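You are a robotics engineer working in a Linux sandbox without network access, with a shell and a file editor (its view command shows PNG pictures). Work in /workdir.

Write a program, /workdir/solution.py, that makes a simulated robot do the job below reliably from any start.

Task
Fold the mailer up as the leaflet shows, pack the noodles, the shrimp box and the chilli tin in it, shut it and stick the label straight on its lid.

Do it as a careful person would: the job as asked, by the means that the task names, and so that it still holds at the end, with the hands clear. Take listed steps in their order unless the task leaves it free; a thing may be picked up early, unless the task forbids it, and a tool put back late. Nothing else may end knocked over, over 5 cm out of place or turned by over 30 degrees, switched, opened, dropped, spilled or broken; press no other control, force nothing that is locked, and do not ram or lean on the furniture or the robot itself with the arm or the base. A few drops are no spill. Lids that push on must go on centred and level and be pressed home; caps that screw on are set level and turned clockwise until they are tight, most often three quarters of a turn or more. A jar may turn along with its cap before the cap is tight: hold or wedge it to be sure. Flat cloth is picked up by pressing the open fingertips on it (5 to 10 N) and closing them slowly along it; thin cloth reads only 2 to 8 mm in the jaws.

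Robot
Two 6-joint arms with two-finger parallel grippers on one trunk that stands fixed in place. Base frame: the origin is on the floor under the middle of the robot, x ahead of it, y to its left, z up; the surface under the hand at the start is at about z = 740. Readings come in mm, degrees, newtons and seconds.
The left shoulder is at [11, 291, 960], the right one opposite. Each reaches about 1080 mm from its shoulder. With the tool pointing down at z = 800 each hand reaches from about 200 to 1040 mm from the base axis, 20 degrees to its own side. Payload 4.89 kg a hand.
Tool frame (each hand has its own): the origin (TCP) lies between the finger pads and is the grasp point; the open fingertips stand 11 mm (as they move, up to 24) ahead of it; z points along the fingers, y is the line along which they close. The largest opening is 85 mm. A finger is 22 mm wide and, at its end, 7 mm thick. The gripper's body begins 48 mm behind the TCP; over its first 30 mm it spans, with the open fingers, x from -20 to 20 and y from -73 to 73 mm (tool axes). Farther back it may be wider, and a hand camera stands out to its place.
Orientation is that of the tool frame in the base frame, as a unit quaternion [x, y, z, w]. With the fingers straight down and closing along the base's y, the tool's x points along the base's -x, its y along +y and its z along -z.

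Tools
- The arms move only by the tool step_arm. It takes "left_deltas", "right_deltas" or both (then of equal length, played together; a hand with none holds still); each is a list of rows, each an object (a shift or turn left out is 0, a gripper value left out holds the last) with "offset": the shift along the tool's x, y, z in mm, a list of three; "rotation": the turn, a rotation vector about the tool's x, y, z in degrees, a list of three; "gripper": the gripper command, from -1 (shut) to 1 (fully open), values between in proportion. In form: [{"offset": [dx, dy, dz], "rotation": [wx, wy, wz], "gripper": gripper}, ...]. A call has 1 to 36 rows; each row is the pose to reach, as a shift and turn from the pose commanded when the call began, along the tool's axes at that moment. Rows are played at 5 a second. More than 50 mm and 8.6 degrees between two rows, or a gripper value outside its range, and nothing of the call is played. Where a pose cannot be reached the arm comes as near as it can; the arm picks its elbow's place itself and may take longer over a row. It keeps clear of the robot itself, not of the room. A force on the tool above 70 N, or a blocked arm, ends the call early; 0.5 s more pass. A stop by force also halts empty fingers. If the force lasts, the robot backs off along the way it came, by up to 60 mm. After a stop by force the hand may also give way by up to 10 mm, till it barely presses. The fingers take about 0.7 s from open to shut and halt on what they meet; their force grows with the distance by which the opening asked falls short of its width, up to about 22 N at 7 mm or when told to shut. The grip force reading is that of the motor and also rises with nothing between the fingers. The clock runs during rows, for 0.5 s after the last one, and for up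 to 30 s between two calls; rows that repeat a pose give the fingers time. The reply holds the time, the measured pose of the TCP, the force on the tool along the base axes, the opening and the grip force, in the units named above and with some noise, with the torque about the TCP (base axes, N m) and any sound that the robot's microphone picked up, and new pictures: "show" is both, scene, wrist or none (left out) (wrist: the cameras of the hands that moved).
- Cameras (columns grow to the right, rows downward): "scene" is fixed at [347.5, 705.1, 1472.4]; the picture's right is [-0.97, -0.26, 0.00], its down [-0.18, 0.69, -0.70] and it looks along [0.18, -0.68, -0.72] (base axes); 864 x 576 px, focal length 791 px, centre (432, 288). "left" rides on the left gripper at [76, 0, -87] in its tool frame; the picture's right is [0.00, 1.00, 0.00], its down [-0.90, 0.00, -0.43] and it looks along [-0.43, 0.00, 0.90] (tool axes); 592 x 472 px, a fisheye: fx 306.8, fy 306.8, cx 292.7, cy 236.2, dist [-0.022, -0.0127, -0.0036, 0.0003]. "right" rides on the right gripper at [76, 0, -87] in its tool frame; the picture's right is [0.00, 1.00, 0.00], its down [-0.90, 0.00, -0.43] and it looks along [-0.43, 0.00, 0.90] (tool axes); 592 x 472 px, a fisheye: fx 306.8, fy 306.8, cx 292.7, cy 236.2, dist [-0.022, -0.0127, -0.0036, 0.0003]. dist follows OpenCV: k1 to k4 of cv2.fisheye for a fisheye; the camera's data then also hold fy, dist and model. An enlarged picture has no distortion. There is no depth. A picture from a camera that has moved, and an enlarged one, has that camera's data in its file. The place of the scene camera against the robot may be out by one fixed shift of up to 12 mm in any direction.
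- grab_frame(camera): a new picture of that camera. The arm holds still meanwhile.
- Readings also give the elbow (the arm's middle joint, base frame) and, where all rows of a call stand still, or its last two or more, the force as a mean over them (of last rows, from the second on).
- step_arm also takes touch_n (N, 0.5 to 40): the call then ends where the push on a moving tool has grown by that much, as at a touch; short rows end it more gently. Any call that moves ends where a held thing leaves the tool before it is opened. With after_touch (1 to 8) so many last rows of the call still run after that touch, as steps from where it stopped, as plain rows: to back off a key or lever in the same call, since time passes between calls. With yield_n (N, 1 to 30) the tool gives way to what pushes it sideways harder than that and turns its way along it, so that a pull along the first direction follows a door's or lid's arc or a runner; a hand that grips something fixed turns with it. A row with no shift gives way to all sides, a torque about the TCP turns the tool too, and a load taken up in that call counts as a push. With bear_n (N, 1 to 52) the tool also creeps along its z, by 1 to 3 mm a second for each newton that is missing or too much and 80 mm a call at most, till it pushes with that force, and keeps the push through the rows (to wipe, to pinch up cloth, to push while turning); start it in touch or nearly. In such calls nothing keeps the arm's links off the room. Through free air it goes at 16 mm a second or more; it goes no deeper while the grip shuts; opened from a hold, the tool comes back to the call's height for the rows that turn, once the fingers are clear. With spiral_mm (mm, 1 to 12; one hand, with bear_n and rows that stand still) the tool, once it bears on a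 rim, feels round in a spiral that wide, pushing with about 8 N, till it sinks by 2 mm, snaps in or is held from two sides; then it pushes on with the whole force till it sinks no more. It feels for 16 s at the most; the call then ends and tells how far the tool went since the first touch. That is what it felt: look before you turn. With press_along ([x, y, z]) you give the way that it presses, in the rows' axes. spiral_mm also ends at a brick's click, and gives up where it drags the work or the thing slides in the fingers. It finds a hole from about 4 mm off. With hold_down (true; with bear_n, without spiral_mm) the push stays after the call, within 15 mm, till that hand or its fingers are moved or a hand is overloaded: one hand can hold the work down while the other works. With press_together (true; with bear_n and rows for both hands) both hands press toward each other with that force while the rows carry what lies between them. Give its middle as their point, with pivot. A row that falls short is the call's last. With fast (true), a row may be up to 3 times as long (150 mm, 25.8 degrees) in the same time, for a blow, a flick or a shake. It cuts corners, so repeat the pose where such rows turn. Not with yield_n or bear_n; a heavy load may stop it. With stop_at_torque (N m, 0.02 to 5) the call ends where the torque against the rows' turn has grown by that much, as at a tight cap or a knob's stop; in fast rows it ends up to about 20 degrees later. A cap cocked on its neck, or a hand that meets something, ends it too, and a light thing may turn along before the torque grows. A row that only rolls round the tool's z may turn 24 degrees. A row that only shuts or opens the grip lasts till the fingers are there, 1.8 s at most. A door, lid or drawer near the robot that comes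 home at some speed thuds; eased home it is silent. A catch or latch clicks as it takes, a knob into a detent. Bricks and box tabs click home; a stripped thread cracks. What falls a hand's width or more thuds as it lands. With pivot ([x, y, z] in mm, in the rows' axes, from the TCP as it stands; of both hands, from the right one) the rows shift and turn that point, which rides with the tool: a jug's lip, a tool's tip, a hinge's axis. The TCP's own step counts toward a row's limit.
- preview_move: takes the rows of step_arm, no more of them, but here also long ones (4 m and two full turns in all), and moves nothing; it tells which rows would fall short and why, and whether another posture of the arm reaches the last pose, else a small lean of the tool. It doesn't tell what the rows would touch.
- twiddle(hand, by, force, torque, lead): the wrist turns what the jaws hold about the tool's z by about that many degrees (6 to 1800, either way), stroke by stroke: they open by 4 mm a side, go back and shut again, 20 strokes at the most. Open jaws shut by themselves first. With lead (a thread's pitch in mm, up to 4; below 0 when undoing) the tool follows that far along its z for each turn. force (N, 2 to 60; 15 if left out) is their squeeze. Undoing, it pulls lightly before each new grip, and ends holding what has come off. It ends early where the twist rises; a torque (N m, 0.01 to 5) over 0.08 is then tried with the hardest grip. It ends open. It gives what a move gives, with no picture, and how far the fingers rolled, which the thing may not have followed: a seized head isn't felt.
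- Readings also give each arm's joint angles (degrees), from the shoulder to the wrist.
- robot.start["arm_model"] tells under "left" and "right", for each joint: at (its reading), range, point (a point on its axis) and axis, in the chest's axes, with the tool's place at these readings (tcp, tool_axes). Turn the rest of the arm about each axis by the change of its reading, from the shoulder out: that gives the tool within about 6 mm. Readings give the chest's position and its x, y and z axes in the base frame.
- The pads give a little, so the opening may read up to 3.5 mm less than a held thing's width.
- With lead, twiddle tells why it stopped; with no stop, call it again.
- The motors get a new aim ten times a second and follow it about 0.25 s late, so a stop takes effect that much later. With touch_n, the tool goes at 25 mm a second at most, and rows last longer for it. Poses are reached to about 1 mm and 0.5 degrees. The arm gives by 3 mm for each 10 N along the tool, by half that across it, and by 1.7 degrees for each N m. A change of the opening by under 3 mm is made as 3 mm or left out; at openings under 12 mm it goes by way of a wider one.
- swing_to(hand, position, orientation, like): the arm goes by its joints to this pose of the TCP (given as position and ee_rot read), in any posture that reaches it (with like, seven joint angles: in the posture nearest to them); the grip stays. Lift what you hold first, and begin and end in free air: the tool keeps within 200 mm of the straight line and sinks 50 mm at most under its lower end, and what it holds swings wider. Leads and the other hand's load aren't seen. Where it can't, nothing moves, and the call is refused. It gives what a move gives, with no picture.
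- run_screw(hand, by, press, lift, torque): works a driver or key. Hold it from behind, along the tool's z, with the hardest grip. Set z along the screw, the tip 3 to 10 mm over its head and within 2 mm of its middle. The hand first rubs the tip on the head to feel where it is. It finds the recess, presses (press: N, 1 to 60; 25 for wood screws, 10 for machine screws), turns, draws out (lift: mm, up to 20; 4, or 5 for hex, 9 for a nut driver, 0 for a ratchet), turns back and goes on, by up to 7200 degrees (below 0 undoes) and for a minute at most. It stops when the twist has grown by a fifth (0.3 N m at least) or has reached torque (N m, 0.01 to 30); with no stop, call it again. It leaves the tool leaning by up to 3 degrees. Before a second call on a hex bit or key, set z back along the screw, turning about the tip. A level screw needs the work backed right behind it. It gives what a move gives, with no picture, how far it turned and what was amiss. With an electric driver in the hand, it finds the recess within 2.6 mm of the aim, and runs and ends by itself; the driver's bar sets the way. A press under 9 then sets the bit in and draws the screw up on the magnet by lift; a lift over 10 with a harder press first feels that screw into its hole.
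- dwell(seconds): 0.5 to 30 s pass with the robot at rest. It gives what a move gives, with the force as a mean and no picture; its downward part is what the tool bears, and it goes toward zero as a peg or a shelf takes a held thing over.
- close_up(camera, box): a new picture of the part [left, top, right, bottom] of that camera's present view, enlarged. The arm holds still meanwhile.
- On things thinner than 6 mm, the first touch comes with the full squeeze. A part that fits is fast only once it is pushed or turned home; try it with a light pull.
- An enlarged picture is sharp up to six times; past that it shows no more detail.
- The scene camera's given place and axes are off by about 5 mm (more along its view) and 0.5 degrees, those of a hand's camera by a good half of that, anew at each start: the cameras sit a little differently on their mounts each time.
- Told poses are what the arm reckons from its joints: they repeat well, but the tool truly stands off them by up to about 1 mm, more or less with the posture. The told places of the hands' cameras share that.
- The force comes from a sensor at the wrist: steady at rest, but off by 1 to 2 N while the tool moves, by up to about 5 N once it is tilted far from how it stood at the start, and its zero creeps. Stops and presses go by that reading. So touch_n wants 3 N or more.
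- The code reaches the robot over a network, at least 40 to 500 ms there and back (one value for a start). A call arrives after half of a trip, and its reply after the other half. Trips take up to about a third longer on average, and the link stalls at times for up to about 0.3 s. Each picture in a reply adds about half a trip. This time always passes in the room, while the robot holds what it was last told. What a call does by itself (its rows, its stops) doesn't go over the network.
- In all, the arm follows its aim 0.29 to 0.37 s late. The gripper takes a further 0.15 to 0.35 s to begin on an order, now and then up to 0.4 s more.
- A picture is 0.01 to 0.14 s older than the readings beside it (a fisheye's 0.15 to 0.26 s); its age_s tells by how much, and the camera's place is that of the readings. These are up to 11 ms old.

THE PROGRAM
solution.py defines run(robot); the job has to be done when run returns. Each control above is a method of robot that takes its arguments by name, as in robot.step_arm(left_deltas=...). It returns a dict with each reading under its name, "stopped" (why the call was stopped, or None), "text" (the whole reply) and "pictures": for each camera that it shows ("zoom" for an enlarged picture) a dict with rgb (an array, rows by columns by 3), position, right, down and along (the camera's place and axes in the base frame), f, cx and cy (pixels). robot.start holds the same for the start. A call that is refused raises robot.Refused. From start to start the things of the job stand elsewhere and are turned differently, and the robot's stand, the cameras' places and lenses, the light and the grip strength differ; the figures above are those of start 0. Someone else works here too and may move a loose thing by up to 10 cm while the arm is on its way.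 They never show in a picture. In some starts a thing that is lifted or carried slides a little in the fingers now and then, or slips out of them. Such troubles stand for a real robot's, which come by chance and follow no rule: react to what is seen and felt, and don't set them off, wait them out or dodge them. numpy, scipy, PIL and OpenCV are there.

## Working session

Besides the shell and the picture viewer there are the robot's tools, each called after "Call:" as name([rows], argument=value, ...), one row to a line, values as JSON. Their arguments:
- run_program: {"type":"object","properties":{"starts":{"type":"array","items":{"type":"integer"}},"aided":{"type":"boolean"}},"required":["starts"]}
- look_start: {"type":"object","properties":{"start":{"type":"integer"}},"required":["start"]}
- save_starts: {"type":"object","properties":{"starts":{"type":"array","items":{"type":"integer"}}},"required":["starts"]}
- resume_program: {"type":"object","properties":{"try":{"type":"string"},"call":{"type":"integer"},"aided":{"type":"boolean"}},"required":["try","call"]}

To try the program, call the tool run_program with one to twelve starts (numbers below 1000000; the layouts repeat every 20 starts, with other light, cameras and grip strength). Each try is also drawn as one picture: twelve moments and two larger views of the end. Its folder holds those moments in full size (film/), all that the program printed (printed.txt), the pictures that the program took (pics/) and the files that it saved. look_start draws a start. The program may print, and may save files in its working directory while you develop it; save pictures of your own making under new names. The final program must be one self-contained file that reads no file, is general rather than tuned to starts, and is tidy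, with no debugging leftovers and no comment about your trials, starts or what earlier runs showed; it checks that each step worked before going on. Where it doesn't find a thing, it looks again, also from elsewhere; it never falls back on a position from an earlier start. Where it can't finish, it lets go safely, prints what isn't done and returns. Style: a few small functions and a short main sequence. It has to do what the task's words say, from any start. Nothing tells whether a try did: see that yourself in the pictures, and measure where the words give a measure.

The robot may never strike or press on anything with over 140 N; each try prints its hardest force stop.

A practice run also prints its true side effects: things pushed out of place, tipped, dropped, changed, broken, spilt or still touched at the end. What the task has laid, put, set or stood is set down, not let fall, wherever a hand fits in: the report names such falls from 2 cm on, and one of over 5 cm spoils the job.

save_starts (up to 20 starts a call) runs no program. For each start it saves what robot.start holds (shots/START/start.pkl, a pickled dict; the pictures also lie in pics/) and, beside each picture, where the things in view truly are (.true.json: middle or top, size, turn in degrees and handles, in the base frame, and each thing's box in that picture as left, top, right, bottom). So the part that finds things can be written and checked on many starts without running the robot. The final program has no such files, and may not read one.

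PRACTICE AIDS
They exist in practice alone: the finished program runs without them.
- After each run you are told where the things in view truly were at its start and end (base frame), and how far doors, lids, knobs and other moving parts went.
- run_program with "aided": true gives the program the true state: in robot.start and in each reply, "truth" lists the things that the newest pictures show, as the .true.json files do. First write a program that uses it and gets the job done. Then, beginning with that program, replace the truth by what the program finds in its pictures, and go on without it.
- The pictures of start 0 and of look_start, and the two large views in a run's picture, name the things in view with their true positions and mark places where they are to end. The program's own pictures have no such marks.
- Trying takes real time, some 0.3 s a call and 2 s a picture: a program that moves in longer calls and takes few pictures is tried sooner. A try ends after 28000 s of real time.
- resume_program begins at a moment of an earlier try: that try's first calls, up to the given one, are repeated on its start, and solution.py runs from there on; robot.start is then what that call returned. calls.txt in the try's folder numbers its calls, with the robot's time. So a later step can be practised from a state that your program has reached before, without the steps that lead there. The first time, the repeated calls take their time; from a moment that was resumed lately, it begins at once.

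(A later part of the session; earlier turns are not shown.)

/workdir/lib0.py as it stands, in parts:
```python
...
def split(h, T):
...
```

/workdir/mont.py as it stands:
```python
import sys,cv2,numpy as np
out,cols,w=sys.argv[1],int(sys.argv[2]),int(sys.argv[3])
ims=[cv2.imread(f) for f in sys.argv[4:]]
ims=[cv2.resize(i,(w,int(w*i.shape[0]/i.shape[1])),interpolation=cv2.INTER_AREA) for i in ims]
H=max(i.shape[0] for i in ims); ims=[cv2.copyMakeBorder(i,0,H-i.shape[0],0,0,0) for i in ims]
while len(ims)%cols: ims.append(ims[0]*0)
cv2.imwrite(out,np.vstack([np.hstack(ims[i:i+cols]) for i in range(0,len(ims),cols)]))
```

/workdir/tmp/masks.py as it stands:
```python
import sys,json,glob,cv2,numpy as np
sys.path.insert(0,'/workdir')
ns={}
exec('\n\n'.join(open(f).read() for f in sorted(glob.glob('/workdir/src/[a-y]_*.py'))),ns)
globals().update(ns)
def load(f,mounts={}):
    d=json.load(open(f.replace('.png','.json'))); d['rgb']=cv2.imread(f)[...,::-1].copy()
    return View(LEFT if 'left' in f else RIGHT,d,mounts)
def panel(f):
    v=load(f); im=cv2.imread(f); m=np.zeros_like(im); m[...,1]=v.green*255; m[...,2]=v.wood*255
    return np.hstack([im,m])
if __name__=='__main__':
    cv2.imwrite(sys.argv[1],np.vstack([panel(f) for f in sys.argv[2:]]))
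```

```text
truly, at the start (base frame, mm): mailer middle [609.0, 79.0, 741.0], turned -61.0 degrees; noodles middle [643.0, -324.0, 758.0], turned -80.0 degrees; mailer inside top [612.0, 81.0, 743.0], turned -61.0 degrees; shrimp box middle [555.0, -332.0, 758.0], turned -85.0 degrees; chilli tin middle [469.0, -349.0, 758.0], turned -82.0 degrees; label middle [587.0, 400.0, 815.0], turned -109.0 degrees; mailer left outer wall middle [543.0, 197.0, 741.0], turned to 0.0 degrees (shut 90.0, open 0.0); mailer left back ear middle [634.0, 233.0, 741.0], turned to 0.0 degrees (shut 90.0, open 0.0); mailer left wall top middle [524.0, 232.0, 741.0], turned to 0.0 degrees (shut 90.0, open 0.0); mailer left inner wall middle [505.0, 266.0, 741.0], turned to 0.0 degrees (shut 90.0, open 0.0); label feeder middle [622.0, 388.0, 777.0], turned -109.0 degrees; mailer left front ear middle [465.0, 139.0, 741.0], turned to -0.0 degrees (shut 90.0, open 0.0); mailer back wall middle [695.0, 127.0, 741.0], turned to -0.0 degrees (shut 90.0, open 0.0); mailer left lid wing middle [723.0, 274.0, 741.0], turned to 0.0 degrees (shut 90.0, open 0.0); mailer front wall middle [524.0, 31.0, 741.0], turned to 0.0 degrees (shut 90.0, open 0.0); mailer lid middle [779.0, 174.0, 741.0], turned to 0.0 degrees (shut 90.0, open 0.0)
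truly, at the end (base frame, mm): mailer middle [522.0, 38.0, 741.0], turned -90.0 degrees; label middle [525.0, 18.0, 814.0], turned -90.0 degrees; mailer right wall top middle [523.0, -57.0, 814.0], turned to 93.0 degrees (shut 90.0, open 0.0); mailer left wall top middle [522.0, 133.0, 814.0], turned to 93.4 degrees (shut 90.0, open 0.0); mailer right lid wing middle [524.0, -46.0, 785.0], turned to 95.0 degrees (shut 90.0, open 0.0); mailer right outer wall middle [523.0, -60.0, 778.0], turned to 89.6 degrees (shut 90.0, open 0.0); mailer left outer wall middle [522.0, 137.0, 778.0], turned to 89.6 degrees (shut 90.0, open 0.0); mailer left inner wall middle [522.0, 130.0, 778.0], turned to 86.1 degrees (shut 90.0, open 0.0); mailer lid middle [523.0, 38.0, 812.0], turned to 91.5 degrees (shut 90.0, open 0.0); mailer front wall middle [461.0, 38.0, 778.0], turned to 89.5 degrees (shut 90.0, open 0.0); mailer back wall middle [584.0, 38.0, 778.0], turned to 90.7 degrees (shut 90.0, open 0.0); label feeder middle [622.0, 388.0, 777.0], turned -109.0 degrees; goods board middle [556.0, -337.0, 745.0], turned -82.0 degrees
truly, parts that move: mailer left outer wall turns from 90 (shut) to 0 (open) degrees: 0 at the start, 0 to 90.4 on the way, 89.6 at the end; mailer left back ear turns from 90 (shut) to 0 (open) degrees: 0 at the start, -46.3 to 172 on the way, 89.6 at the end; mailer left wall top turns from 90 (shut) to 0 (open) degrees: 0 at the start, 0 to 98.3 on the way, 93.4 at the end; mailer left inner wall turns from 90 (shut) to 0 (open) degrees: 0 at the start, 0 to 110.3 on the way, 86.1 at the end; mailer left front ear turns from 90 (shut) to 0 (open) degrees: -0 at the start, -69 to 167.2 on the way, 89.6 at the end; mailer back wall turns from 90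 (shut) to 0 (open) degrees: -0 at the start, -0 to 153.2 on the way, 90.7 at the end; mailer left lid wing turns from 90 (shut) to 0 (open) degrees: 0 at the start, -0.6 to 172 on the way, 94.9 at the end; mailer front wall turns from 90 (shut) to 0 (open) degrees: 0 at the start, 0 to 158.6 on the way, 89.5 at the end

start 187: the program ran to its end; ended at 693 s after 333 calls; force stops 0; side effects: none; picture: runs/120_start187/film.png
truly, at the start (base frame, mm): mailer middle [502.0, 59.0, 741.0], turned -68.0 degrees; noodles middle [682.0, -315.0, 758.0], turned -79.0 degrees; mailer inside top [506.0, 60.0, 743.0], turned -68.0 degrees; shrimp box middle [594.0, -323.0, 758.0], turned -84.0 degrees; chilli tin middle [508.0, -342.0, 758.0], turned -81.0 degrees; label middle [620.0, 395.0, 815.0], turned -96.0 degrees; goods board middle [595.0, -328.0, 745.0], turned -81.0 degrees; mailer left back ear middle [547.0, 208.0, 741.0], turned to 0.0 degrees (shut 90.0, open 0.0); mailer left outer wall middle [453.0, 184.0, 741.0], turned to 0.0 degrees (shut 90.0, open 0.0); mailer left wall top middle [438.0, 221.0, 741.0], turned to 0.0 degrees (shut 90.0, open 0.0); mailer left inner wall middle [424.0, 258.0, 741.0], turned to 0.0 degrees (shut 90.0, open 0.0); mailer back wall middle [594.0, 95.0, 741.0], turned to -0.0 degrees (shut 90.0, open 0.0); mailer left lid wing middle [641.0, 237.0, 741.0], turned to 0.0 degrees (shut 90.0, open 0.0); mailer left front ear middle [367.0, 137.0, 741.0], turned to -0.0 degrees (shut 90.0, open 0.0); mailer lid middle [683.0, 130.0, 741.0], turned to -0.0 degrees (shut 90.0, open 0.0); label feeder middle [656.0, 391.0, 777.0], turned -96.0 degrees
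truly, at the end (base frame, mm): mailer middle [523.0, 48.0, 741.0], turned -89.0 degrees; label middle [523.0, 28.0, 814.0], turned -89.0 degrees; mailer right wall top middle [524.0, -47.0, 814.0], turned to 92.8 degrees (shut 90.0, open 0.0); mailer left wall top middle [522.0, 143.0, 814.0], turned to 93.3 degrees (shut 90.0, open 0.0); mailer right lid wing middle [526.0, -37.0, 785.0], turned to 93.9 degrees (shut 90.0, open 0.0); mailer left lid wing middle [524.0, 133.0, 785.0], turned to 93.8 degrees (shut 90.0, open 0.0); mailer right outer wall middle [524.0, -51.0, 778.0], turned to 89.6 degrees (shut 90.0, open 0.0); mailer left outer wall middle [522.0, 146.0, 778.0], turned to 89.6 degrees (shut 90.0, open 0.0); mailer right inner wall middle [524.0, -44.0, 778.0], turned to 86.7 degrees (shut 90.0, open 0.0); mailer left inner wall middle [522.0, 139.0, 778.0], turned to 86.1 degrees (shut 90.0, open 0.0); mailer lid middle [524.0, 48.0, 812.0], turned to 91.5 degrees (shut 90.0, open 0.0); mailer back wall middle [584.0, 49.0, 778.0], turned to 90.7 degrees (shut 90.0, open 0.0); mailer front wall middle [461.0, 47.0, 778.0], turned to 89.4 degrees (shut 90.0, open 0.0); mailer tuck flap middle [465.0, 47.0, 777.0], turned to 88.1 degrees (shut 90.0, open 0.0); label feeder middle [656.0, 391.0, 777.0], turned -96.0 degrees; goods board middle [595.0, -328.0, 745.0], turned -81.0 degrees
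truly, parts that move: mailer left back ear turns from 90 (shut) to 0 (open) degrees: 0 at the start, -46.1 to 172 on the way, 89.6 at the end; mailer left outer wall turns from 90 (shut) to 0 (open) degrees: 0 at the start, 0 to 90.3 on the way, 89.6 at the end; mailer left wall top turns from 90 (shut) to 0 (open) degrees: 0 at the start, 0 to 98.3 on the way, 93.3 at the end; mailer left inner wall turns from 90 (shut) to 0 (open) degrees: 0 at the start, 0 to 109.9 on the way, 86.1 at the end; mailer back wall turns from 90 (shut) to 0 (open) degrees: -0 at the start, -0 to 153.2 on the way, 90.7 at the end; mailer left lid wing turns from 90 (shut) to 0 (open) degrees: 0 at the start, -1.1 to 172 on the way, 93.8 at the end; mailer left front ear turns from 90 (shut) to 0 (open) degrees: -0 at the start, -70.5 to 165.6 on the way, 89.6 at the end; mailer lid turns from 90 (shut) to 0 (open) degrees: -0 at the start, -11.5 to 91.5 on the way, 91.5 at the end

start 188: the program ran to its end; ended at 758 s after 336 calls; force stops 0; side effects: none; picture: runs/120_start188/film.png
truly, at the start (base frame, mm): mailer middle [440.0, 51.0, 741.0], turned -116.0 degrees; noodles middle [556.0, -299.0, 758.0], turned -93.0 degrees; mailer inside top [444.0, 49.0, 743.0], turned -116.0 degrees; shrimp box middle [469.0, -287.0, 758.0], turned -98.0 degrees; chilli tin middle [381.0, -285.0, 758.0], turned -95.0 degrees; label middle [532.0, 468.0, 815.0], turned -91.0 degrees; mailer left inner wall middle [534.0, 243.0, 741.0], turned to 0.0 degrees (shut 90.0, open 0.0); mailer right lid wing middle [565.0, -137.0, 741.0], turned to 0.0 degrees (shut 90.0, open 0.0); mailer left back ear middle [581.0, 119.0, 741.0], turned to 0.0 degrees (shut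 90.0, open 0.0); goods board middle [468.0, -292.0, 745.0], turned -95.0 degrees; mailer left lid wing middle [665.0, 68.0, 741.0], turned to 0.0 degrees (shut 90.0, open 0.0); mailer left wall top middle [517.0, 208.0, 741.0], turned to 0.0 degrees (shut 90.0, open 0.0); mailer tuck flap middle [698.0, -75.0, 741.0], turned to -0.0 degrees (shut 90.0, open 0.0); mailer left outer wall middle [500.0, 172.0, 741.0], turned to 0.0 degrees (shut 90.0, open 0.0); label feeder middle [569.0, 467.0, 777.0], turned -91.0 degrees; mailer leaflet middle [924.0, 47.0, 873.0], turned -87.0 degrees
truly, at the end (base frame, mm): mailer middle [501.0, 104.0, 741.0], turned -89.0 degrees; label middle [500.0, 83.0, 814.0], turned -89.0 degrees; mailer left wall top middle [500.0, 199.0, 814.0], turned to 93.7 degrees (shut 90.0, open 0.0); mailer right wall top middle [502.0, 9.0, 814.0], turned to 93.3 degrees (shut 90.0, open 0.0); mailer left lid wing middle [501.0, 189.0, 785.0], turned to 94.5 degrees (shut 90.0, open 0.0); mailer right lid wing middle [503.0, 19.0, 785.0], turned to 94.8 degrees (shut 90.0, open 0.0); mailer left outer wall middle [500.0, 203.0, 778.0], turned to 89.6 degrees (shut 90.0, open 0.0); mailer right outer wall middle [502.0, 6.0, 778.0], turned to 89.6 degrees (shut 90.0, open 0.0); mailer left inner wall middle [500.0, 195.0, 778.0], turned to 85.7 degrees (shut 90.0, open 0.0); mailer right inner wall middle [502.0, 13.0, 778.0], turned to 86.1 degrees (shut 90.0, open 0.0); mailer lid middle [501.0, 104.0, 812.0], turned to 91.5 degrees (shut 90.0, open 0.0); mailer front wall middle [439.0, 103.0, 778.0], turned to 89.4 degrees (shut 90.0, open 0.0); mailer back wall middle [562.0, 105.0, 778.0], turned to 90.7 degrees (shut 90.0, open 0.0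); label feeder middle [569.0, 467.0, 777.0], turned -91.0 degrees; goods board middle [468.0, -292.0, 745.0], turned -95.0 degrees
truly, parts that move: mailer left inner wall turns from 90 (shut) to 0 (open) degrees: 0 at the start, 0 to 110.7 on the way, 85.7 at the end; mailer right lid wing turns from 90 (shut) to 0 (open) degrees: 0 at the start, 0 to 172 on the way, 94.8 at the end; mailer left back ear turns from 90 (shut) to 0 (open) degrees: 0 at the start, -52.1 to 169.1 on the way, 89.6 at the end; mailer left lid wing turns from 90 (shut) to 0 (open) degrees: 0 at the start, -0.5 to 172 on the way, 94.5 at the end; mailer left wall top turns from 90 (shut) to 0 (open) degrees: 0 at the start, 0 to 98.7 on the way, 93.7 at the end; mailer tuck flap turns from 90 (shut) to 0 (open) degrees: -0 at the start, -0 to 110.7 on the way, 88.1 at the end; mailer left outer wall turns from 90 (shut) to 0 (open) degrees: 0 at the start, 0 to 90.3 on the way, 89.6 at the end; mailer right back ear turns from 90 (shut) to 0 (open) degrees: 0 at the start, -52.1 to 162.4 on the way, 89.6 at the end

start 189: the program ran to its end; ended at 818 s after 391 calls; force stops 0; side effects: none; picture: runs/120_start189/film.png
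truly, at the start (base frame, mm): mailer middle [489.0, -84.0, 741.0], turned -78.0 degrees; noodles middle [708.0, -412.0, 758.0], turned -77.0 degrees; mailer inside top [493.0, -83.0, 743.0], turned -78.0 degrees; shrimp box middle [620.0, -424.0, 758.0], turned -82.0 degrees; chilli tin middle [535.0, -446.0, 758.0], turned -79.0 degrees; label middle [582.0, 297.0, 815.0], turned -73.0 degrees; goods board middle [621.0, -429.0, 745.0], turned -79.0 degrees; mailer right inner wall middle [535.0, -293.0, 741.0], turned to 0.0 degrees (shut 90.0, open 0.0); mailer right wall top middle [527.0, -255.0, 741.0], turned to 0.0 degrees (shut 90.0, open 0.0); mailer left back ear middle [558.0, 56.0, 741.0], turned to 0.0 degrees (shut 90.0, open 0.0); mailer left lid wing middle [655.0, 69.0, 741.0], turned to 0.0 degrees (shut 90.0, open 0.0); mailer right outer wall middle [518.0, -216.0, 741.0], turned to 0.0 degrees (shut 90.0, open 0.0); mailer left outer wall middle [460.0, 48.0, 741.0], turned to 0.0 degrees (shut 90.0, open 0.0); mailer left wall top middle [452.0, 87.0, 741.0], turned to 0.0 degrees (shut 90.0, open 0.0); label feeder middle [617.0, 308.0, 777.0], turned -73.0 degrees; mailer right front ear middle [421.0, -225.0, 741.0], turned to -0.0 degrees (shut 90.0, open 0.0)
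truly, at the end (base frame, mm): mailer middle [525.0, -46.0, 741.0], turned -90.0 degrees; label middle [525.0, -68.0, 814.0], turned -90.0 degrees; mailer right wall top middle [526.0, -141.0, 814.0], turned to 92.7 degrees (shut 90.0, open 0.0); mailer left wall top middle [524.0, 50.0, 814.0], turned to 93.1 degrees (shut 90.0, open 0.0); mailer right lid wing middle [528.0, -131.0, 785.0], turned to 93.6 degrees (shut 90.0, open 0.0); mailer left lid wing middle [526.0, 40.0, 785.0], turned to 93.8 degrees (shut 90.0, open 0.0); mailer right outer wall middle [526.0, -144.0, 778.0], turned to 89.6 degrees (shut 90.0, open 0.0); mailer left outer wall middle [524.0, 53.0, 778.0], turned to 89.6 degrees (shut 90.0, open 0.0); mailer right inner wall middle [526.0, -137.0, 778.0], turned to 86.7 degrees (shut 90.0, open 0.0); mailer left inner wall middle [524.0, 46.0, 778.0], turned to 86.4 degrees (shut 90.0, open 0.0); mailer lid middle [526.0, -46.0, 812.0], turned to 91.5 degrees (shut 90.0, open 0.0); mailer back wall middle [586.0, -45.0, 778.0], turned to 90.7 degrees (shut 90.0, open 0.0); mailer front wall middle [463.0, -46.0, 778.0], turned to 89.4 degrees (shut 90.0, open 0.0); label feeder middle [617.0, 308.0, 777.0], turned -73.0 degrees; goods board middle [621.0, -429.0, 745.0], turned -79.0 degrees
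truly, parts that move: mailer right inner wall turns from 90 (shut) to 0 (open) degrees: 0 at the start, 0 to 110.7 on the way, 86.7 at the end; mailer right wall top turns from 90 (shut) to 0 (open) degrees: 0 at the start, -0.2 to 99.1 on the way, 92.7 at the end; mailer left back ear turns from 90 (shut) to 0 (open) degrees: 0 at the start, -46.7 to 172 on the way, 89.6 at the end; mailer left lid wing turns from 90 (shut) to 0 (open) degrees: 0 at the start, 0 to 172 on the way, 93.8 at the end; mailer right outer wall turns from 90 (shut) to 0 (open) degrees: 0 at the start, 0 to 90.3 on the way, 89.6 at the end; mailer left outer wall turns from 90 (shut) to 0 (open) degrees: 0 at the start, 0 to 90.3 on the way, 89.6 at the end; mailer left wall top turns from 90 (shut) to 0 (open) degrees: 0 at the start, 0 to 98.9 on the way, 93.1 at the end; mailer right front ear turns from 90 (shut) to 0 (open) degrees: -0 at the start, -69.8 to 166.8 on the way, 89.6 at the end
Trouble: the shrimp box slipped from the fingers.
Trouble: a finger came down on something beside the chilli tin.

start 190: the program ran to its end; ended at 866 s after 342 calls; force stops 0; side effects: none; picture: runs/120_start190/film.png
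truly, at the start (base frame, mm): mailer middle [409.0, 30.0, 741.0], turned -105.0 degrees; noodles middle [581.0, -333.0, 758.0], turned -75.0 degrees; mailer inside top [413.0, 29.0, 743.0], turned -105.0 degrees; shrimp box middle [494.0, -348.0, 758.0], turned -80.0 degrees; chilli tin middle [410.0, -373.0, 758.0], turned -77.0 degrees; label middle [517.0, 367.0, 815.0], turned -121.0 degrees; goods board middle [496.0, -353.0, 745.0], turned -77.0 degrees; mailer left lid wing middle [626.0, 91.0, 741.0], turned to 0.0 degrees (shut 90.0, open 0.0); mailer left back ear middle [534.0, 124.0, 741.0], turned to 0.0 degrees (shut 90.0, open 0.0); mailer lid middle [597.0, -20.0, 741.0], turned to -0.0 degrees (shut 90.0, open 0.0); mailer tuck flap middle [686.0, -44.0, 741.0], turned to -0.0 degrees (shut 90.0, open 0.0); mailer back wall middle [504.0, 5.0, 741.0], turned to -0.0 degrees (shut 90.0, open 0.0); mailer right lid wing middle [567.0, -130.0, 741.0], turned to 0.0 degrees (shut 90.0, open 0.0); mailer left outer wall middle [443.0, 161.0, 741.0], turned to 0.0 degrees (shut 90.0, open 0.0); mailer leaflet middle [920.0, -22.0, 873.0], turned -100.0 degrees; mailer left wall top middle [454.0, 199.0, 741.0], turned to 0.0 degrees (shut 90.0, open 0.0)
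truly, at the end (base frame, mm): mailer middle [501.0, 7.0, 741.0], turned -90.0 degrees; label middle [502.0, -14.0, 814.0], turned -89.0 degrees; mailer right wall top middle [501.0, -88.0, 814.0], turned to 92.9 degrees (shut 90.0, open 0.0); mailer left wall top middle [501.0, 102.0, 814.0], turned to 93.2 degrees (shut 90.0, open 0.0); mailer right lid wing middle [503.0, -76.0, 785.0], turned to 97.3 degrees (shut 90.0, open 0.0); mailer left lid wing middle [503.0, 92.0, 785.0], turned to 94.9 degrees (shut 90.0, open 0.0); mailer right outer wall middle [501.0, -91.0, 778.0], turned to 89.6 degrees (shut 90.0, open 0.0); mailer left outer wall middle [501.0, 106.0, 778.0], turned to 89.6 degrees (shut 90.0, open 0.0); mailer right inner wall middle [501.0, -84.0, 778.0], turned to 86.6 degrees (shut 90.0, open 0.0); mailer left inner wall middle [501.0, 99.0, 778.0], turned to 86.2 degrees (shut 90.0, open 0.0); mailer lid middle [502.0, 7.0, 812.0], turned to 91.5 degrees (shut 90.0, open 0.0); label feeder middle [548.0, 347.0, 777.0], turned -121.0 degrees; mailer back wall middle [562.0, 7.0, 778.0], turned to 90.7 degrees (shut 90.0, open 0.0); mailer front wall middle [439.0, 7.0, 778.0], turned to 89.4 degrees (shut 90.0, open 0.0); goods board middle [496.0, -353.0, 745.0], turned -77.0 degrees
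truly, parts that move: mailer left lid wing turns from 90 (shut) to 0 (open) degrees: 0 at the start, -1.5 to 172 on the way, 94.9 at the end; mailer left back ear turns from 90 (shut) to 0 (open) degrees: 0 at the start, -48 to 172 on the way, 89.6 at the end; mailer lid turns from 90 (shut) to 0 (open) degrees: -0 at the start, -12.2 to 91.5 on the way, 91.5 at the end; mailer tuck flap turns from 90 (shut) to 0 (open) degrees: -0 at the start, -0 to 114.2 on the way, 88.1 at the end; mailer back wall turns from 90 (shut) to 0 (open) degrees: -0 at the start, -0 to 153.7 on the way, 90.7 at the end; mailer right lid wing turns from 90 (shut) to 0 (open) degrees: 0 at the start, 0 to 172 on the way, 97.3 at the end; mailer left outer wall turns from 90 (shut) to 0 (open) degrees: 0 at the start, 0 to 90.4 on the way, 89.6 at the end; mailer left wall top turns from 90 (shut) to 0 (open) degrees: 0 at the start, 0 to 98.4 on the way, 93.2 at the end

start 191: the program ran to its end; ended at 706 s after 330 calls; force stops 0; side effects: none; picture: runs/120_start191/film.png
truly, at the start (base frame, mm): mailer middle [585.0, 96.0, 741.0], turned -91.0 degrees; noodles middle [747.0, -294.0, 758.0], turned -85.0 degrees; mailer inside top [589.0, 96.0, 743.0], turned -91.0 degrees; shrimp box middle [659.0, -294.0, 758.0], turned -90.0 degrees; chilli tin middle [572.0, -304.0, 758.0], turned -87.0 degrees; label middle [664.0, 494.0, 815.0], turned -110.0 degrees; mailer left outer wall middle [587.0, 231.0, 741.0], turned to 0.0 degrees (shut 90.0, open 0.0); mailer left wall top middle [588.0, 271.0, 741.0], turned to 0.0 degrees (shut 90.0, open 0.0); mailer left front ear middle [490.0, 220.0, 741.0], turned to 0.0 degrees (shut 90.0, open 0.0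); mailer left inner wall middle [588.0, 310.0, 741.0], turned to 0.0 degrees (shut 90.0, open 0.0); mailer left back ear middle [684.0, 217.0, 741.0], turned to 0.0 degrees (shut 90.0, open 0.0); mailer front wall middle [487.0, 97.0, 741.0], turned to 0.0 degrees (shut 90.0, open 0.0); goods board middle [659.0, -299.0, 745.0], turned -87.0 degrees; mailer back wall middle [683.0, 94.0, 741.0], turned to -0.0 degrees (shut 90.0, open 0.0); mailer left lid wing middle [781.0, 207.0, 741.0], turned to 0.0 degrees (shut 90.0, open 0.0); mailer right front ear middle [486.0, -25.0, 741.0], turned to 0.0 degrees (shut 90.0, open 0.0)
truly, at the end (base frame, mm): label middle [621.0, 77.0, 814.0], turned -90.0 degrees; mailer left wall top middle [621.0, 193.0, 814.0], turned to 93.5 degrees (shut 90.0, open 0.0); mailer right wall top middle [623.0, 3.0, 814.0], turned to 93.0 degrees (shut 90.0, open 0.0); mailer left lid wing middle [623.0, 183.0, 785.0], turned to 94.0 degrees (shut 90.0, open 0.0); mailer right lid wing middle [625.0, 13.0, 785.0], turned to 93.9 degrees (shut 90.0, open 0.0); mailer left outer wall middle [621.0, 197.0, 778.0], turned to 89.6 degrees (shut 90.0, open 0.0); mailer right outer wall middle [623.0, 0.0, 778.0], turned to 89.6 degrees (shut 90.0, open 0.0); mailer left inner wall middle [621.0, 190.0, 778.0], turned to 85.9 degrees (shut 90.0, open 0.0); mailer right inner wall middle [623.0, 7.0, 778.0], turned to 86.4 degrees (shut 90.0, open 0.0); mailer lid middle [623.0, 98.0, 812.0], turned to 91.5 degrees (shut 90.0, open 0.0); mailer back wall middle [683.0, 99.0, 778.0], turned to 90.7 degrees (shut 90.0, open 0.0); mailer front wall middle [560.0, 98.0, 778.0], turned to 89.4 degrees (shut 90.0, open 0.0); label feeder middle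 [699.0, 481.0, 777.0], turned -110.0 degrees; goods board middle [659.0, -299.0, 745.0], turned -87.0 degrees
truly, parts that move: mailer left outer wall turns from 90 (shut) to 0 (open) degrees: 0 at the start, 0 to 90.4 on the way, 89.6 at the end; mailer left wall top turns from 90 (shut) to 0 (open) degrees: 0 at the start, 0 to 99.1 on the way, 93.5 at the end; mailer left front ear turns from 90 (shut) to 0 (open) degrees: 0 at the start, -68.3 to 168.4 on the way, 89.6 at the end; mailer left inner wall turns from 90 (shut) to 0 (open) degrees: 0 at the start, 0 to 104.2 on the way, 85.9 at the end; mailer left back ear turns from 90 (shut) to 0 (open) degrees: 0 at the start, -49.6 to 169.3 on the way, 89.6 at the end; mailer front wall turns from 90 (shut) to 0 (open) degrees: 0 at the start, 0 to 158.3 on the way, 89.4 at the end; mailer back wall turns from 90 (shut) to 0 (open) degrees: -0 at the start, -0 to 154.2 on the way, 90.7 at the end; mailer left lid wing turns from 90 (shut) to 0 (open) degrees: 0 at the start, -1.5 to 172 on the way, 94 at the end
```

```bash
cd /workdir && for d in runs/120_start*; do echo "$d: $(cat $d/printed.txt | tr '\n' ' ')"; done; cat tmp/contents.py; python tmp/contents.py 120; echo; grep -n -i "left the tool\|slip\|thud\|stopped" runs/120_start189/calls.txt | head -20; grep -n -i "left the tool\|slip\|thud" runs/120_start184/calls.txt | head; head -3 runs/120_start189/calls.txt; ls runs/120_start189/pics | tr '\n' ' '
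```

```text
runs/120_start180: 
runs/120_start181: 
runs/120_start182: 
runs/120_start183: 
runs/120_start184: Trouble: the card slipped from the fingers. 
runs/120_start185: 
runs/120_start186: 
runs/120_start187: 
runs/120_start188: 
runs/120_start189: Trouble: the shrimp box slipped from the fingers. Trouble: a finger came down on something beside the chilli tin. 
runs/120_start190: 
runs/120_start191: 
"contents.py RUNPREFIX : the tray's inside (last look before the lid is shut) and the last picture of each try"
import sys,os,glob,json,cv2,numpy as np; sys.path.insert(0,'/workdir/tmp')
from masks import *
tiles=[]
for d in sorted(glob.glob(f'/workdir/runs/{sys.argv[1]}_*')):
    fs=sorted(glob.glob(d+'/pics/*_left.png'))
    best=None
    for f in fs:
        j=json.load(open(f.replace('.png','.json')))
        if j['along'][1]<-0.5 and j['position'][2]>1150:
            im=cv2.imread(f)[130:330,210:390]; hsv=cv2.cvtColor(im,cv2.COLOR_BGR2HSV)
            red=(((hsv[...,0]<6)|(hsv[...,0]>174))&(hsv[...,1]>110))[40:150,50:130].sum()
            if red>150 and best is None and int(os.path.basename(f)[:3])>230: best=im
    best=best if best is not None else np.zeros((200,180,3),np.uint8)
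    t=cv2.resize(best,None,fx=1.6,fy=1.6); cv2.putText(t,d.split('start')[1],(5,25),0,.9,(255,0,0),2); tiles.append(t)
while len(tiles)%6: tiles.append(tiles[0]*0)
cv2.imwrite('/workdir/tmp/o.png',np.vstack([np.hstack(tiles[i:i+6]) for i in range(0,len(tiles),6)]))

1 3.0 s step_arm
2 3.1 s grab_frame
3 3.3 s grab_frame
000_left.json 000_left.png 000_right.json 000_right.png 000_scene.json 000_scene.png 002_left.json 002_left.png 003_right.json 003_right.png 006_left.json 006_left.png 007_right.json 007_right.png 011_left.json 011_left.png 012_right.json 012_right.png 022_left.json 022_left.png 023_right.json 023_right.png 025_left.json 025_left.png 027_right.json 027_right.png 031_right.json 031_right.png 047_left.json 047_left.png 048_right.json 048_right.png 051_right.json 051_right.png 070_left.json 070_left.png 071_right.json 071_right.png 074_left.json 074_left.png 079_left.json 079_left.png 089_left.json 089_left.png 090_right.json 090_right.png 092_left.json 092_left.png 097_left.json 097_left.png 112_left.json 112_left.png 113_right.json 113_right.png 115_right.json 115_right.png 120_right.json 120_right.png 163_left.json 163_left.png 164_right.json 164_right.png 166_left.json 166_left.png 172_left.json 172_left.png 211_left.json 211_left.png 212_right.json 212_right.png 214_left.json 214_left.png 221_left.json 221_left.png 222_right.json 222_right.png 225_right.json 225_right.png 230_right.json 230_right.png 232_right.json 232_right.png 233_right.json 233_right.png 246_right.json 246_right.png 247_right.json 247_right.png 264_left.json 264_left.png 265_right.json 265_right.png 269_right.json 269_right.png 273_right.json 273_right.png 275_right.json 275_right.png 277_right.json 277_right.png 279_right.json 279_right.png 281_right.json 281_right.png 282_right.json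 282_right.png 295_right.json 295_right.png 296_right.json 296_right.png 308_left.json 308_left.png 309_right.json 309_right.png 312_right.json 312_right.png 316_right.json 316_right.png 319_right.json 319_right.png 321_right.json 321_right.png 322_right.json 322_right.png 342_left.json 342_left.png 343_right.json 343_right.png 346_left.json 346_left.png 350_left.json 350_left.png 360_left.json 360_left.png 361_right.json 361_right.png 364_left.json 364_left.png 368_left.json 368_left.png 378_left.json 378_left.png 385_left.json 385_left.png 386_right.json 386_right.png 390_left.json 390_left.png 394_left.json 394_left.png 395_left.json 395_left.png 397_left.json 397_left.png 441_right.json 441_right.png 
```

View /workdir/runs/120_start189/film.png

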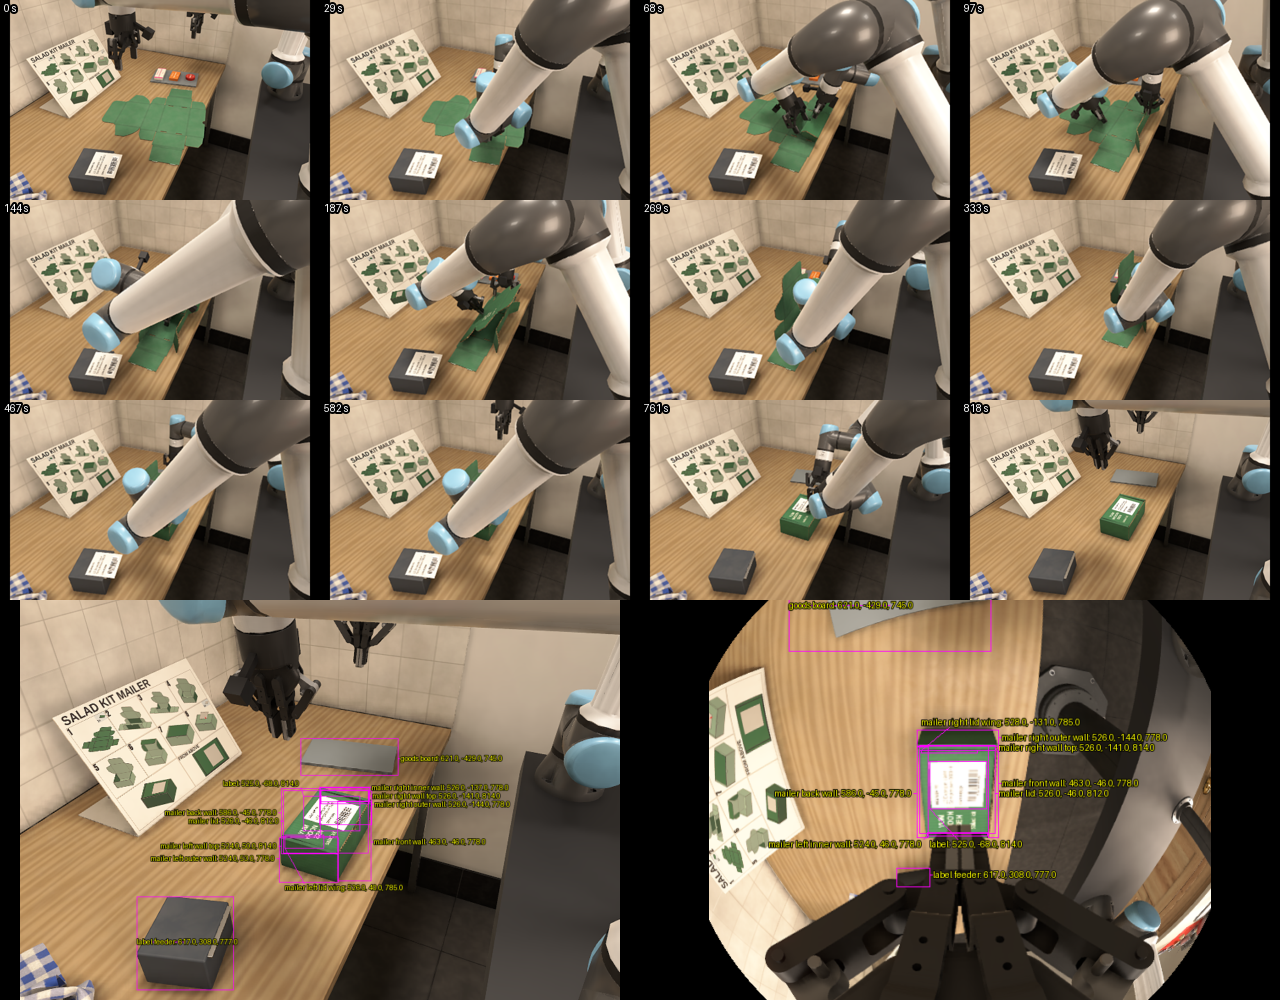

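View /workdir/tmp/o.png

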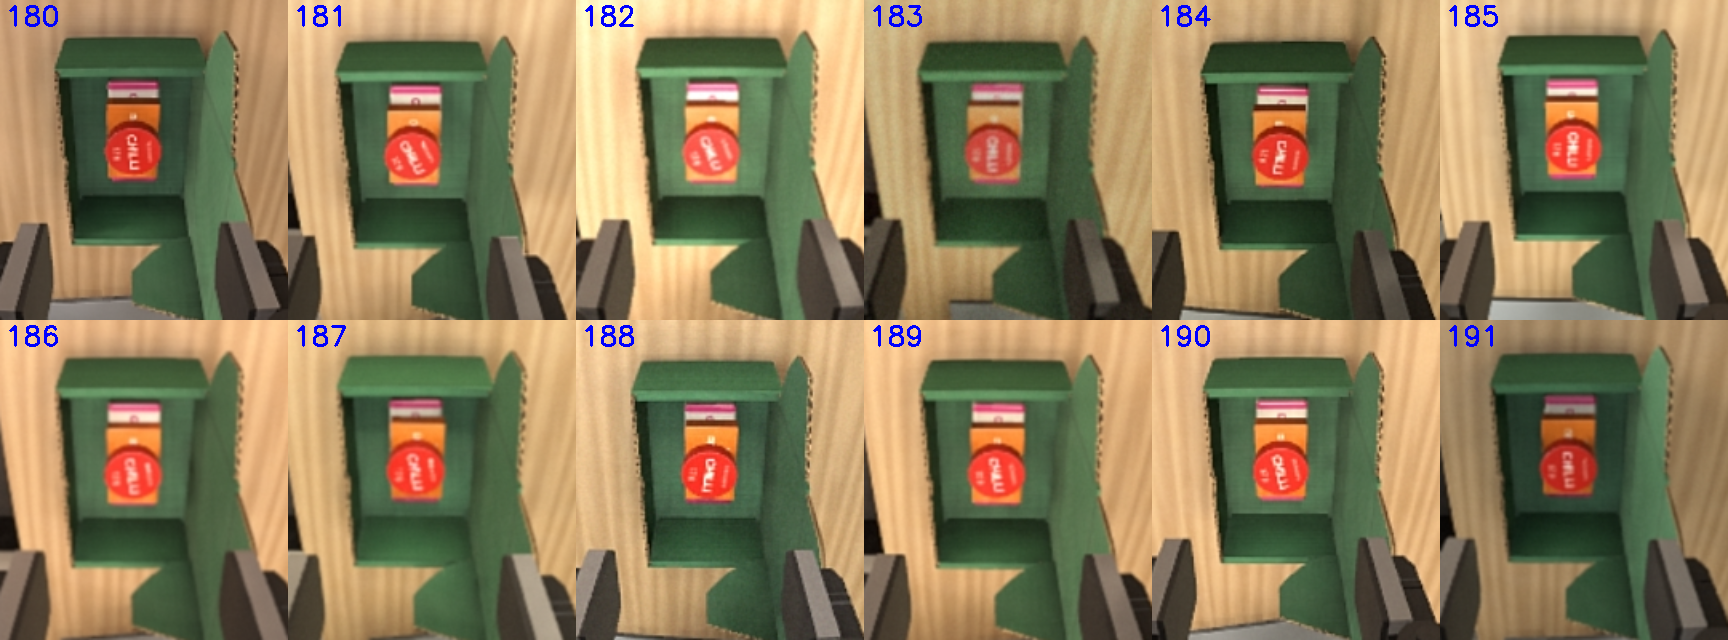

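```bash
cd /workdir && P=runs/120_start189/pics && python mont.py tmp/o2.png 4 440 $P/246_right.png $P/275_right.png $P/277_right.png $P/279_right.png $P/281_right.png $P/282_right.png $P/295_right.png $P/296_right.png $P/309_right.png $P/316_right.png $P/319_right.png $P/322_right.png && sed -n 240,345p runs/120_start189/calls.txt | tr '\n' ';'
```

```text
240 515.9 s grab_frame;241 516.5 s grab_frame;242 521.3 s step_arm;243 524.0 s step_arm;244 525.0 s step_arm;245 526.8 s step_arm;246 528.2 s step_arm;247 529.8 s step_arm;248 533.2 s step_arm;249 536.8 s step_arm;250 539.0 s step_arm;251 540.6 s step_arm;252 544.8 s step_arm;253 544.9 s grab_frame;254 545.1 s grab_frame;255 550.0 s step_arm;256 552.0 s step_arm;257 553.7 s step_arm;258 554.9 s step_arm;259 556.7 s step_arm;260 558.3 s step_arm;261 559.6 s step_arm;262 560.6 s step_arm;263 562.4 s step_arm;264 564.8 s step_arm;265 564.9 s grab_frame;266 565.1 s grab_frame;267 568.0 s step_arm;268 570.8 s step_arm;269 570.9 s grab_frame;270 572.4 s step_arm;271 574.9 s step_arm;272 577.5 s step_arm;273 577.6 s grab_frame;274 581.9 s step_arm;275 582.0 s grab_frame;276 584.6 s step_arm;277 584.8 s grab_frame;278 585.0 s grab_frame;279 589.6 s step_arm;280 592.3 s step_arm;281 593.3 s step_arm;282 595.3 s step_arm;283 596.7 s step_arm;284 598.4 s step_arm;285 602.1 s step_arm;286 605.2 s step_arm;287 607.0 s step_arm;288 608.6 s step_arm;289 612.6 s step_arm;290 614.7 s step_arm;291 618.3 s step_arm;292 621.1 s step_arm;293 623.1 s step_arm;294 625.1 s step_arm;295 626.4 s step_arm;296 629.4 s step_arm;297 629.5 s grab_frame;298 629.7 s grab_frame;299 631.7 s step_arm;300 634.7 s step_arm;301 634.8 s grab_frame;302 636.4 s step_arm;303 638.7 s step_arm;304 641.3 s step_arm;305 641.4 s grab_frame;306 645.0 s step_arm;307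 646.2 s step_arm;308 649.8 s step_arm;309 652.4 s step_arm;310 654.4 s step_arm;311 657.3 s step_arm;312 658.6 s step_arm;313 662.6 s step_arm;314 662.7 s grab_frame;315 662.9 s grab_frame;316 664.9 s step_arm;317 668.2 s step_arm;318 668.3 s grab_frame;319 669.8 s step_arm;320 672.2 s step_arm;321 674.8 s step_arm;322 674.9 s grab_frame;323 677.8 s step_arm;324 679.0 s step_arm;325 681.2 s step_arm;326 685.0 s step_arm;327 686.2 s step_arm;328 688.0 s step_arm;329 690.1 s step_arm;330 693.1 s step_arm;331 693.2 s grab_frame;332 697.0 s step_arm;333 704.7 s step_arm;334 707.2 s step_arm;335 709.9 s step_arm;336 712.0 s step_arm;337 715.5 s step_arm;338 715.6 s grab_frame;339 715.8 s grab_frame;340 718.2 s step_arm;341 721.0 s step_arm;342 721.1 s grab_frame;343 722.6 s step_arm;344 724.9 s step_arm;345 727.5 s step_arm;
```

View /workdir/tmp/o2.png

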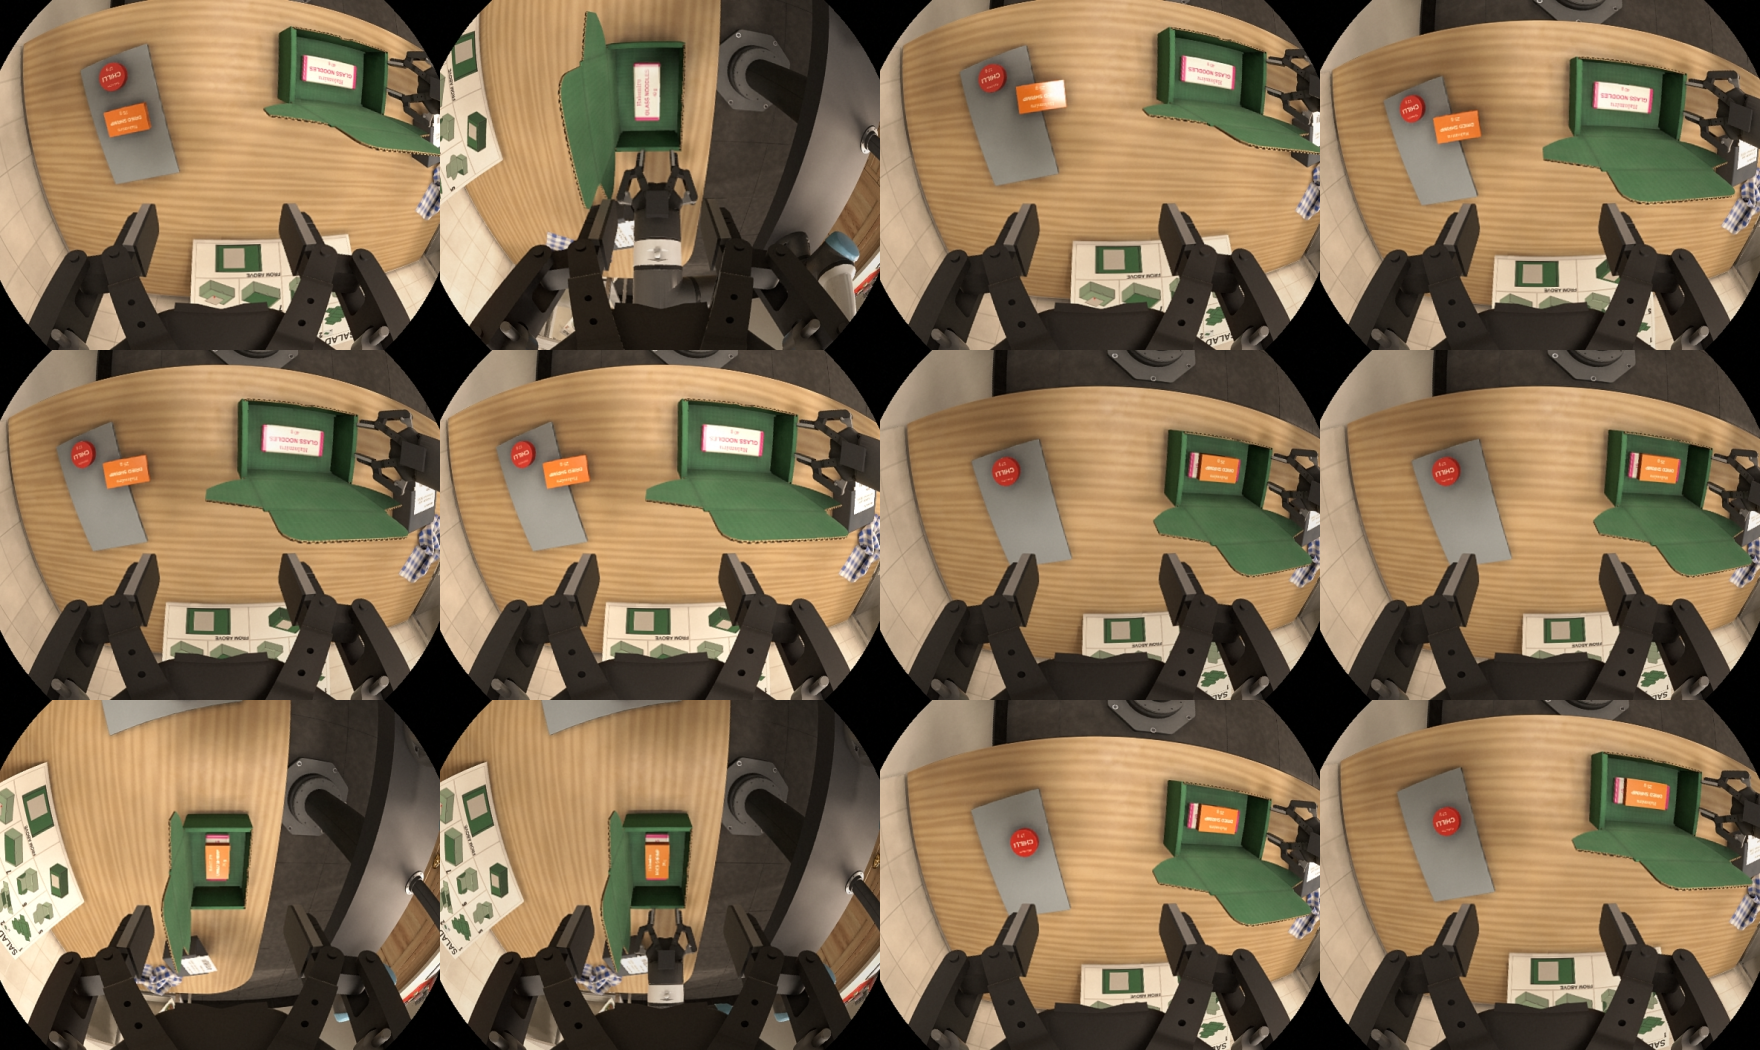

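```bash
cd /workdir && python - <<'E'
import cv2,glob,numpy as np
tiles=[]
for d in sorted(glob.glob('runs/120_start*')):
    f=sorted(glob.glob(d+'/pics/*_right.png'))[-1]
    im=cv2.imread(f)[130:300,215:375]
    t=cv2.resize(im,None,fx=1.8,fy=1.8,interpolation=cv2.INTER_CUBIC); cv2.putText(t,d.split('start')[1],(5,25),0,.9,(255,0,0),2); tiles.append(t)
top=np.vstack([np.hstack(tiles[i:i+6]) for i in (0,6)])
s=cv2.imread('runs/120_start189/pics/000_scene.png')[60:290,60:350]
s=cv2.resize(s,None,fx=2.6,fy=2.6,interpolation=cv2.INTER_CUBIC)
pad=np.zeros((s.shape[0],top.shape[1],3),np.uint8); pad[:,:s.shape[1]]=s
cv2.imwrite('tmp/o3.png',np.vstack([top,pad]))
E
md5sum solution.py; cp solution.py tmp/solution_120.py
```

```text
c472ab65314d3b0a8f49ac12f2632a53  solution.py
```

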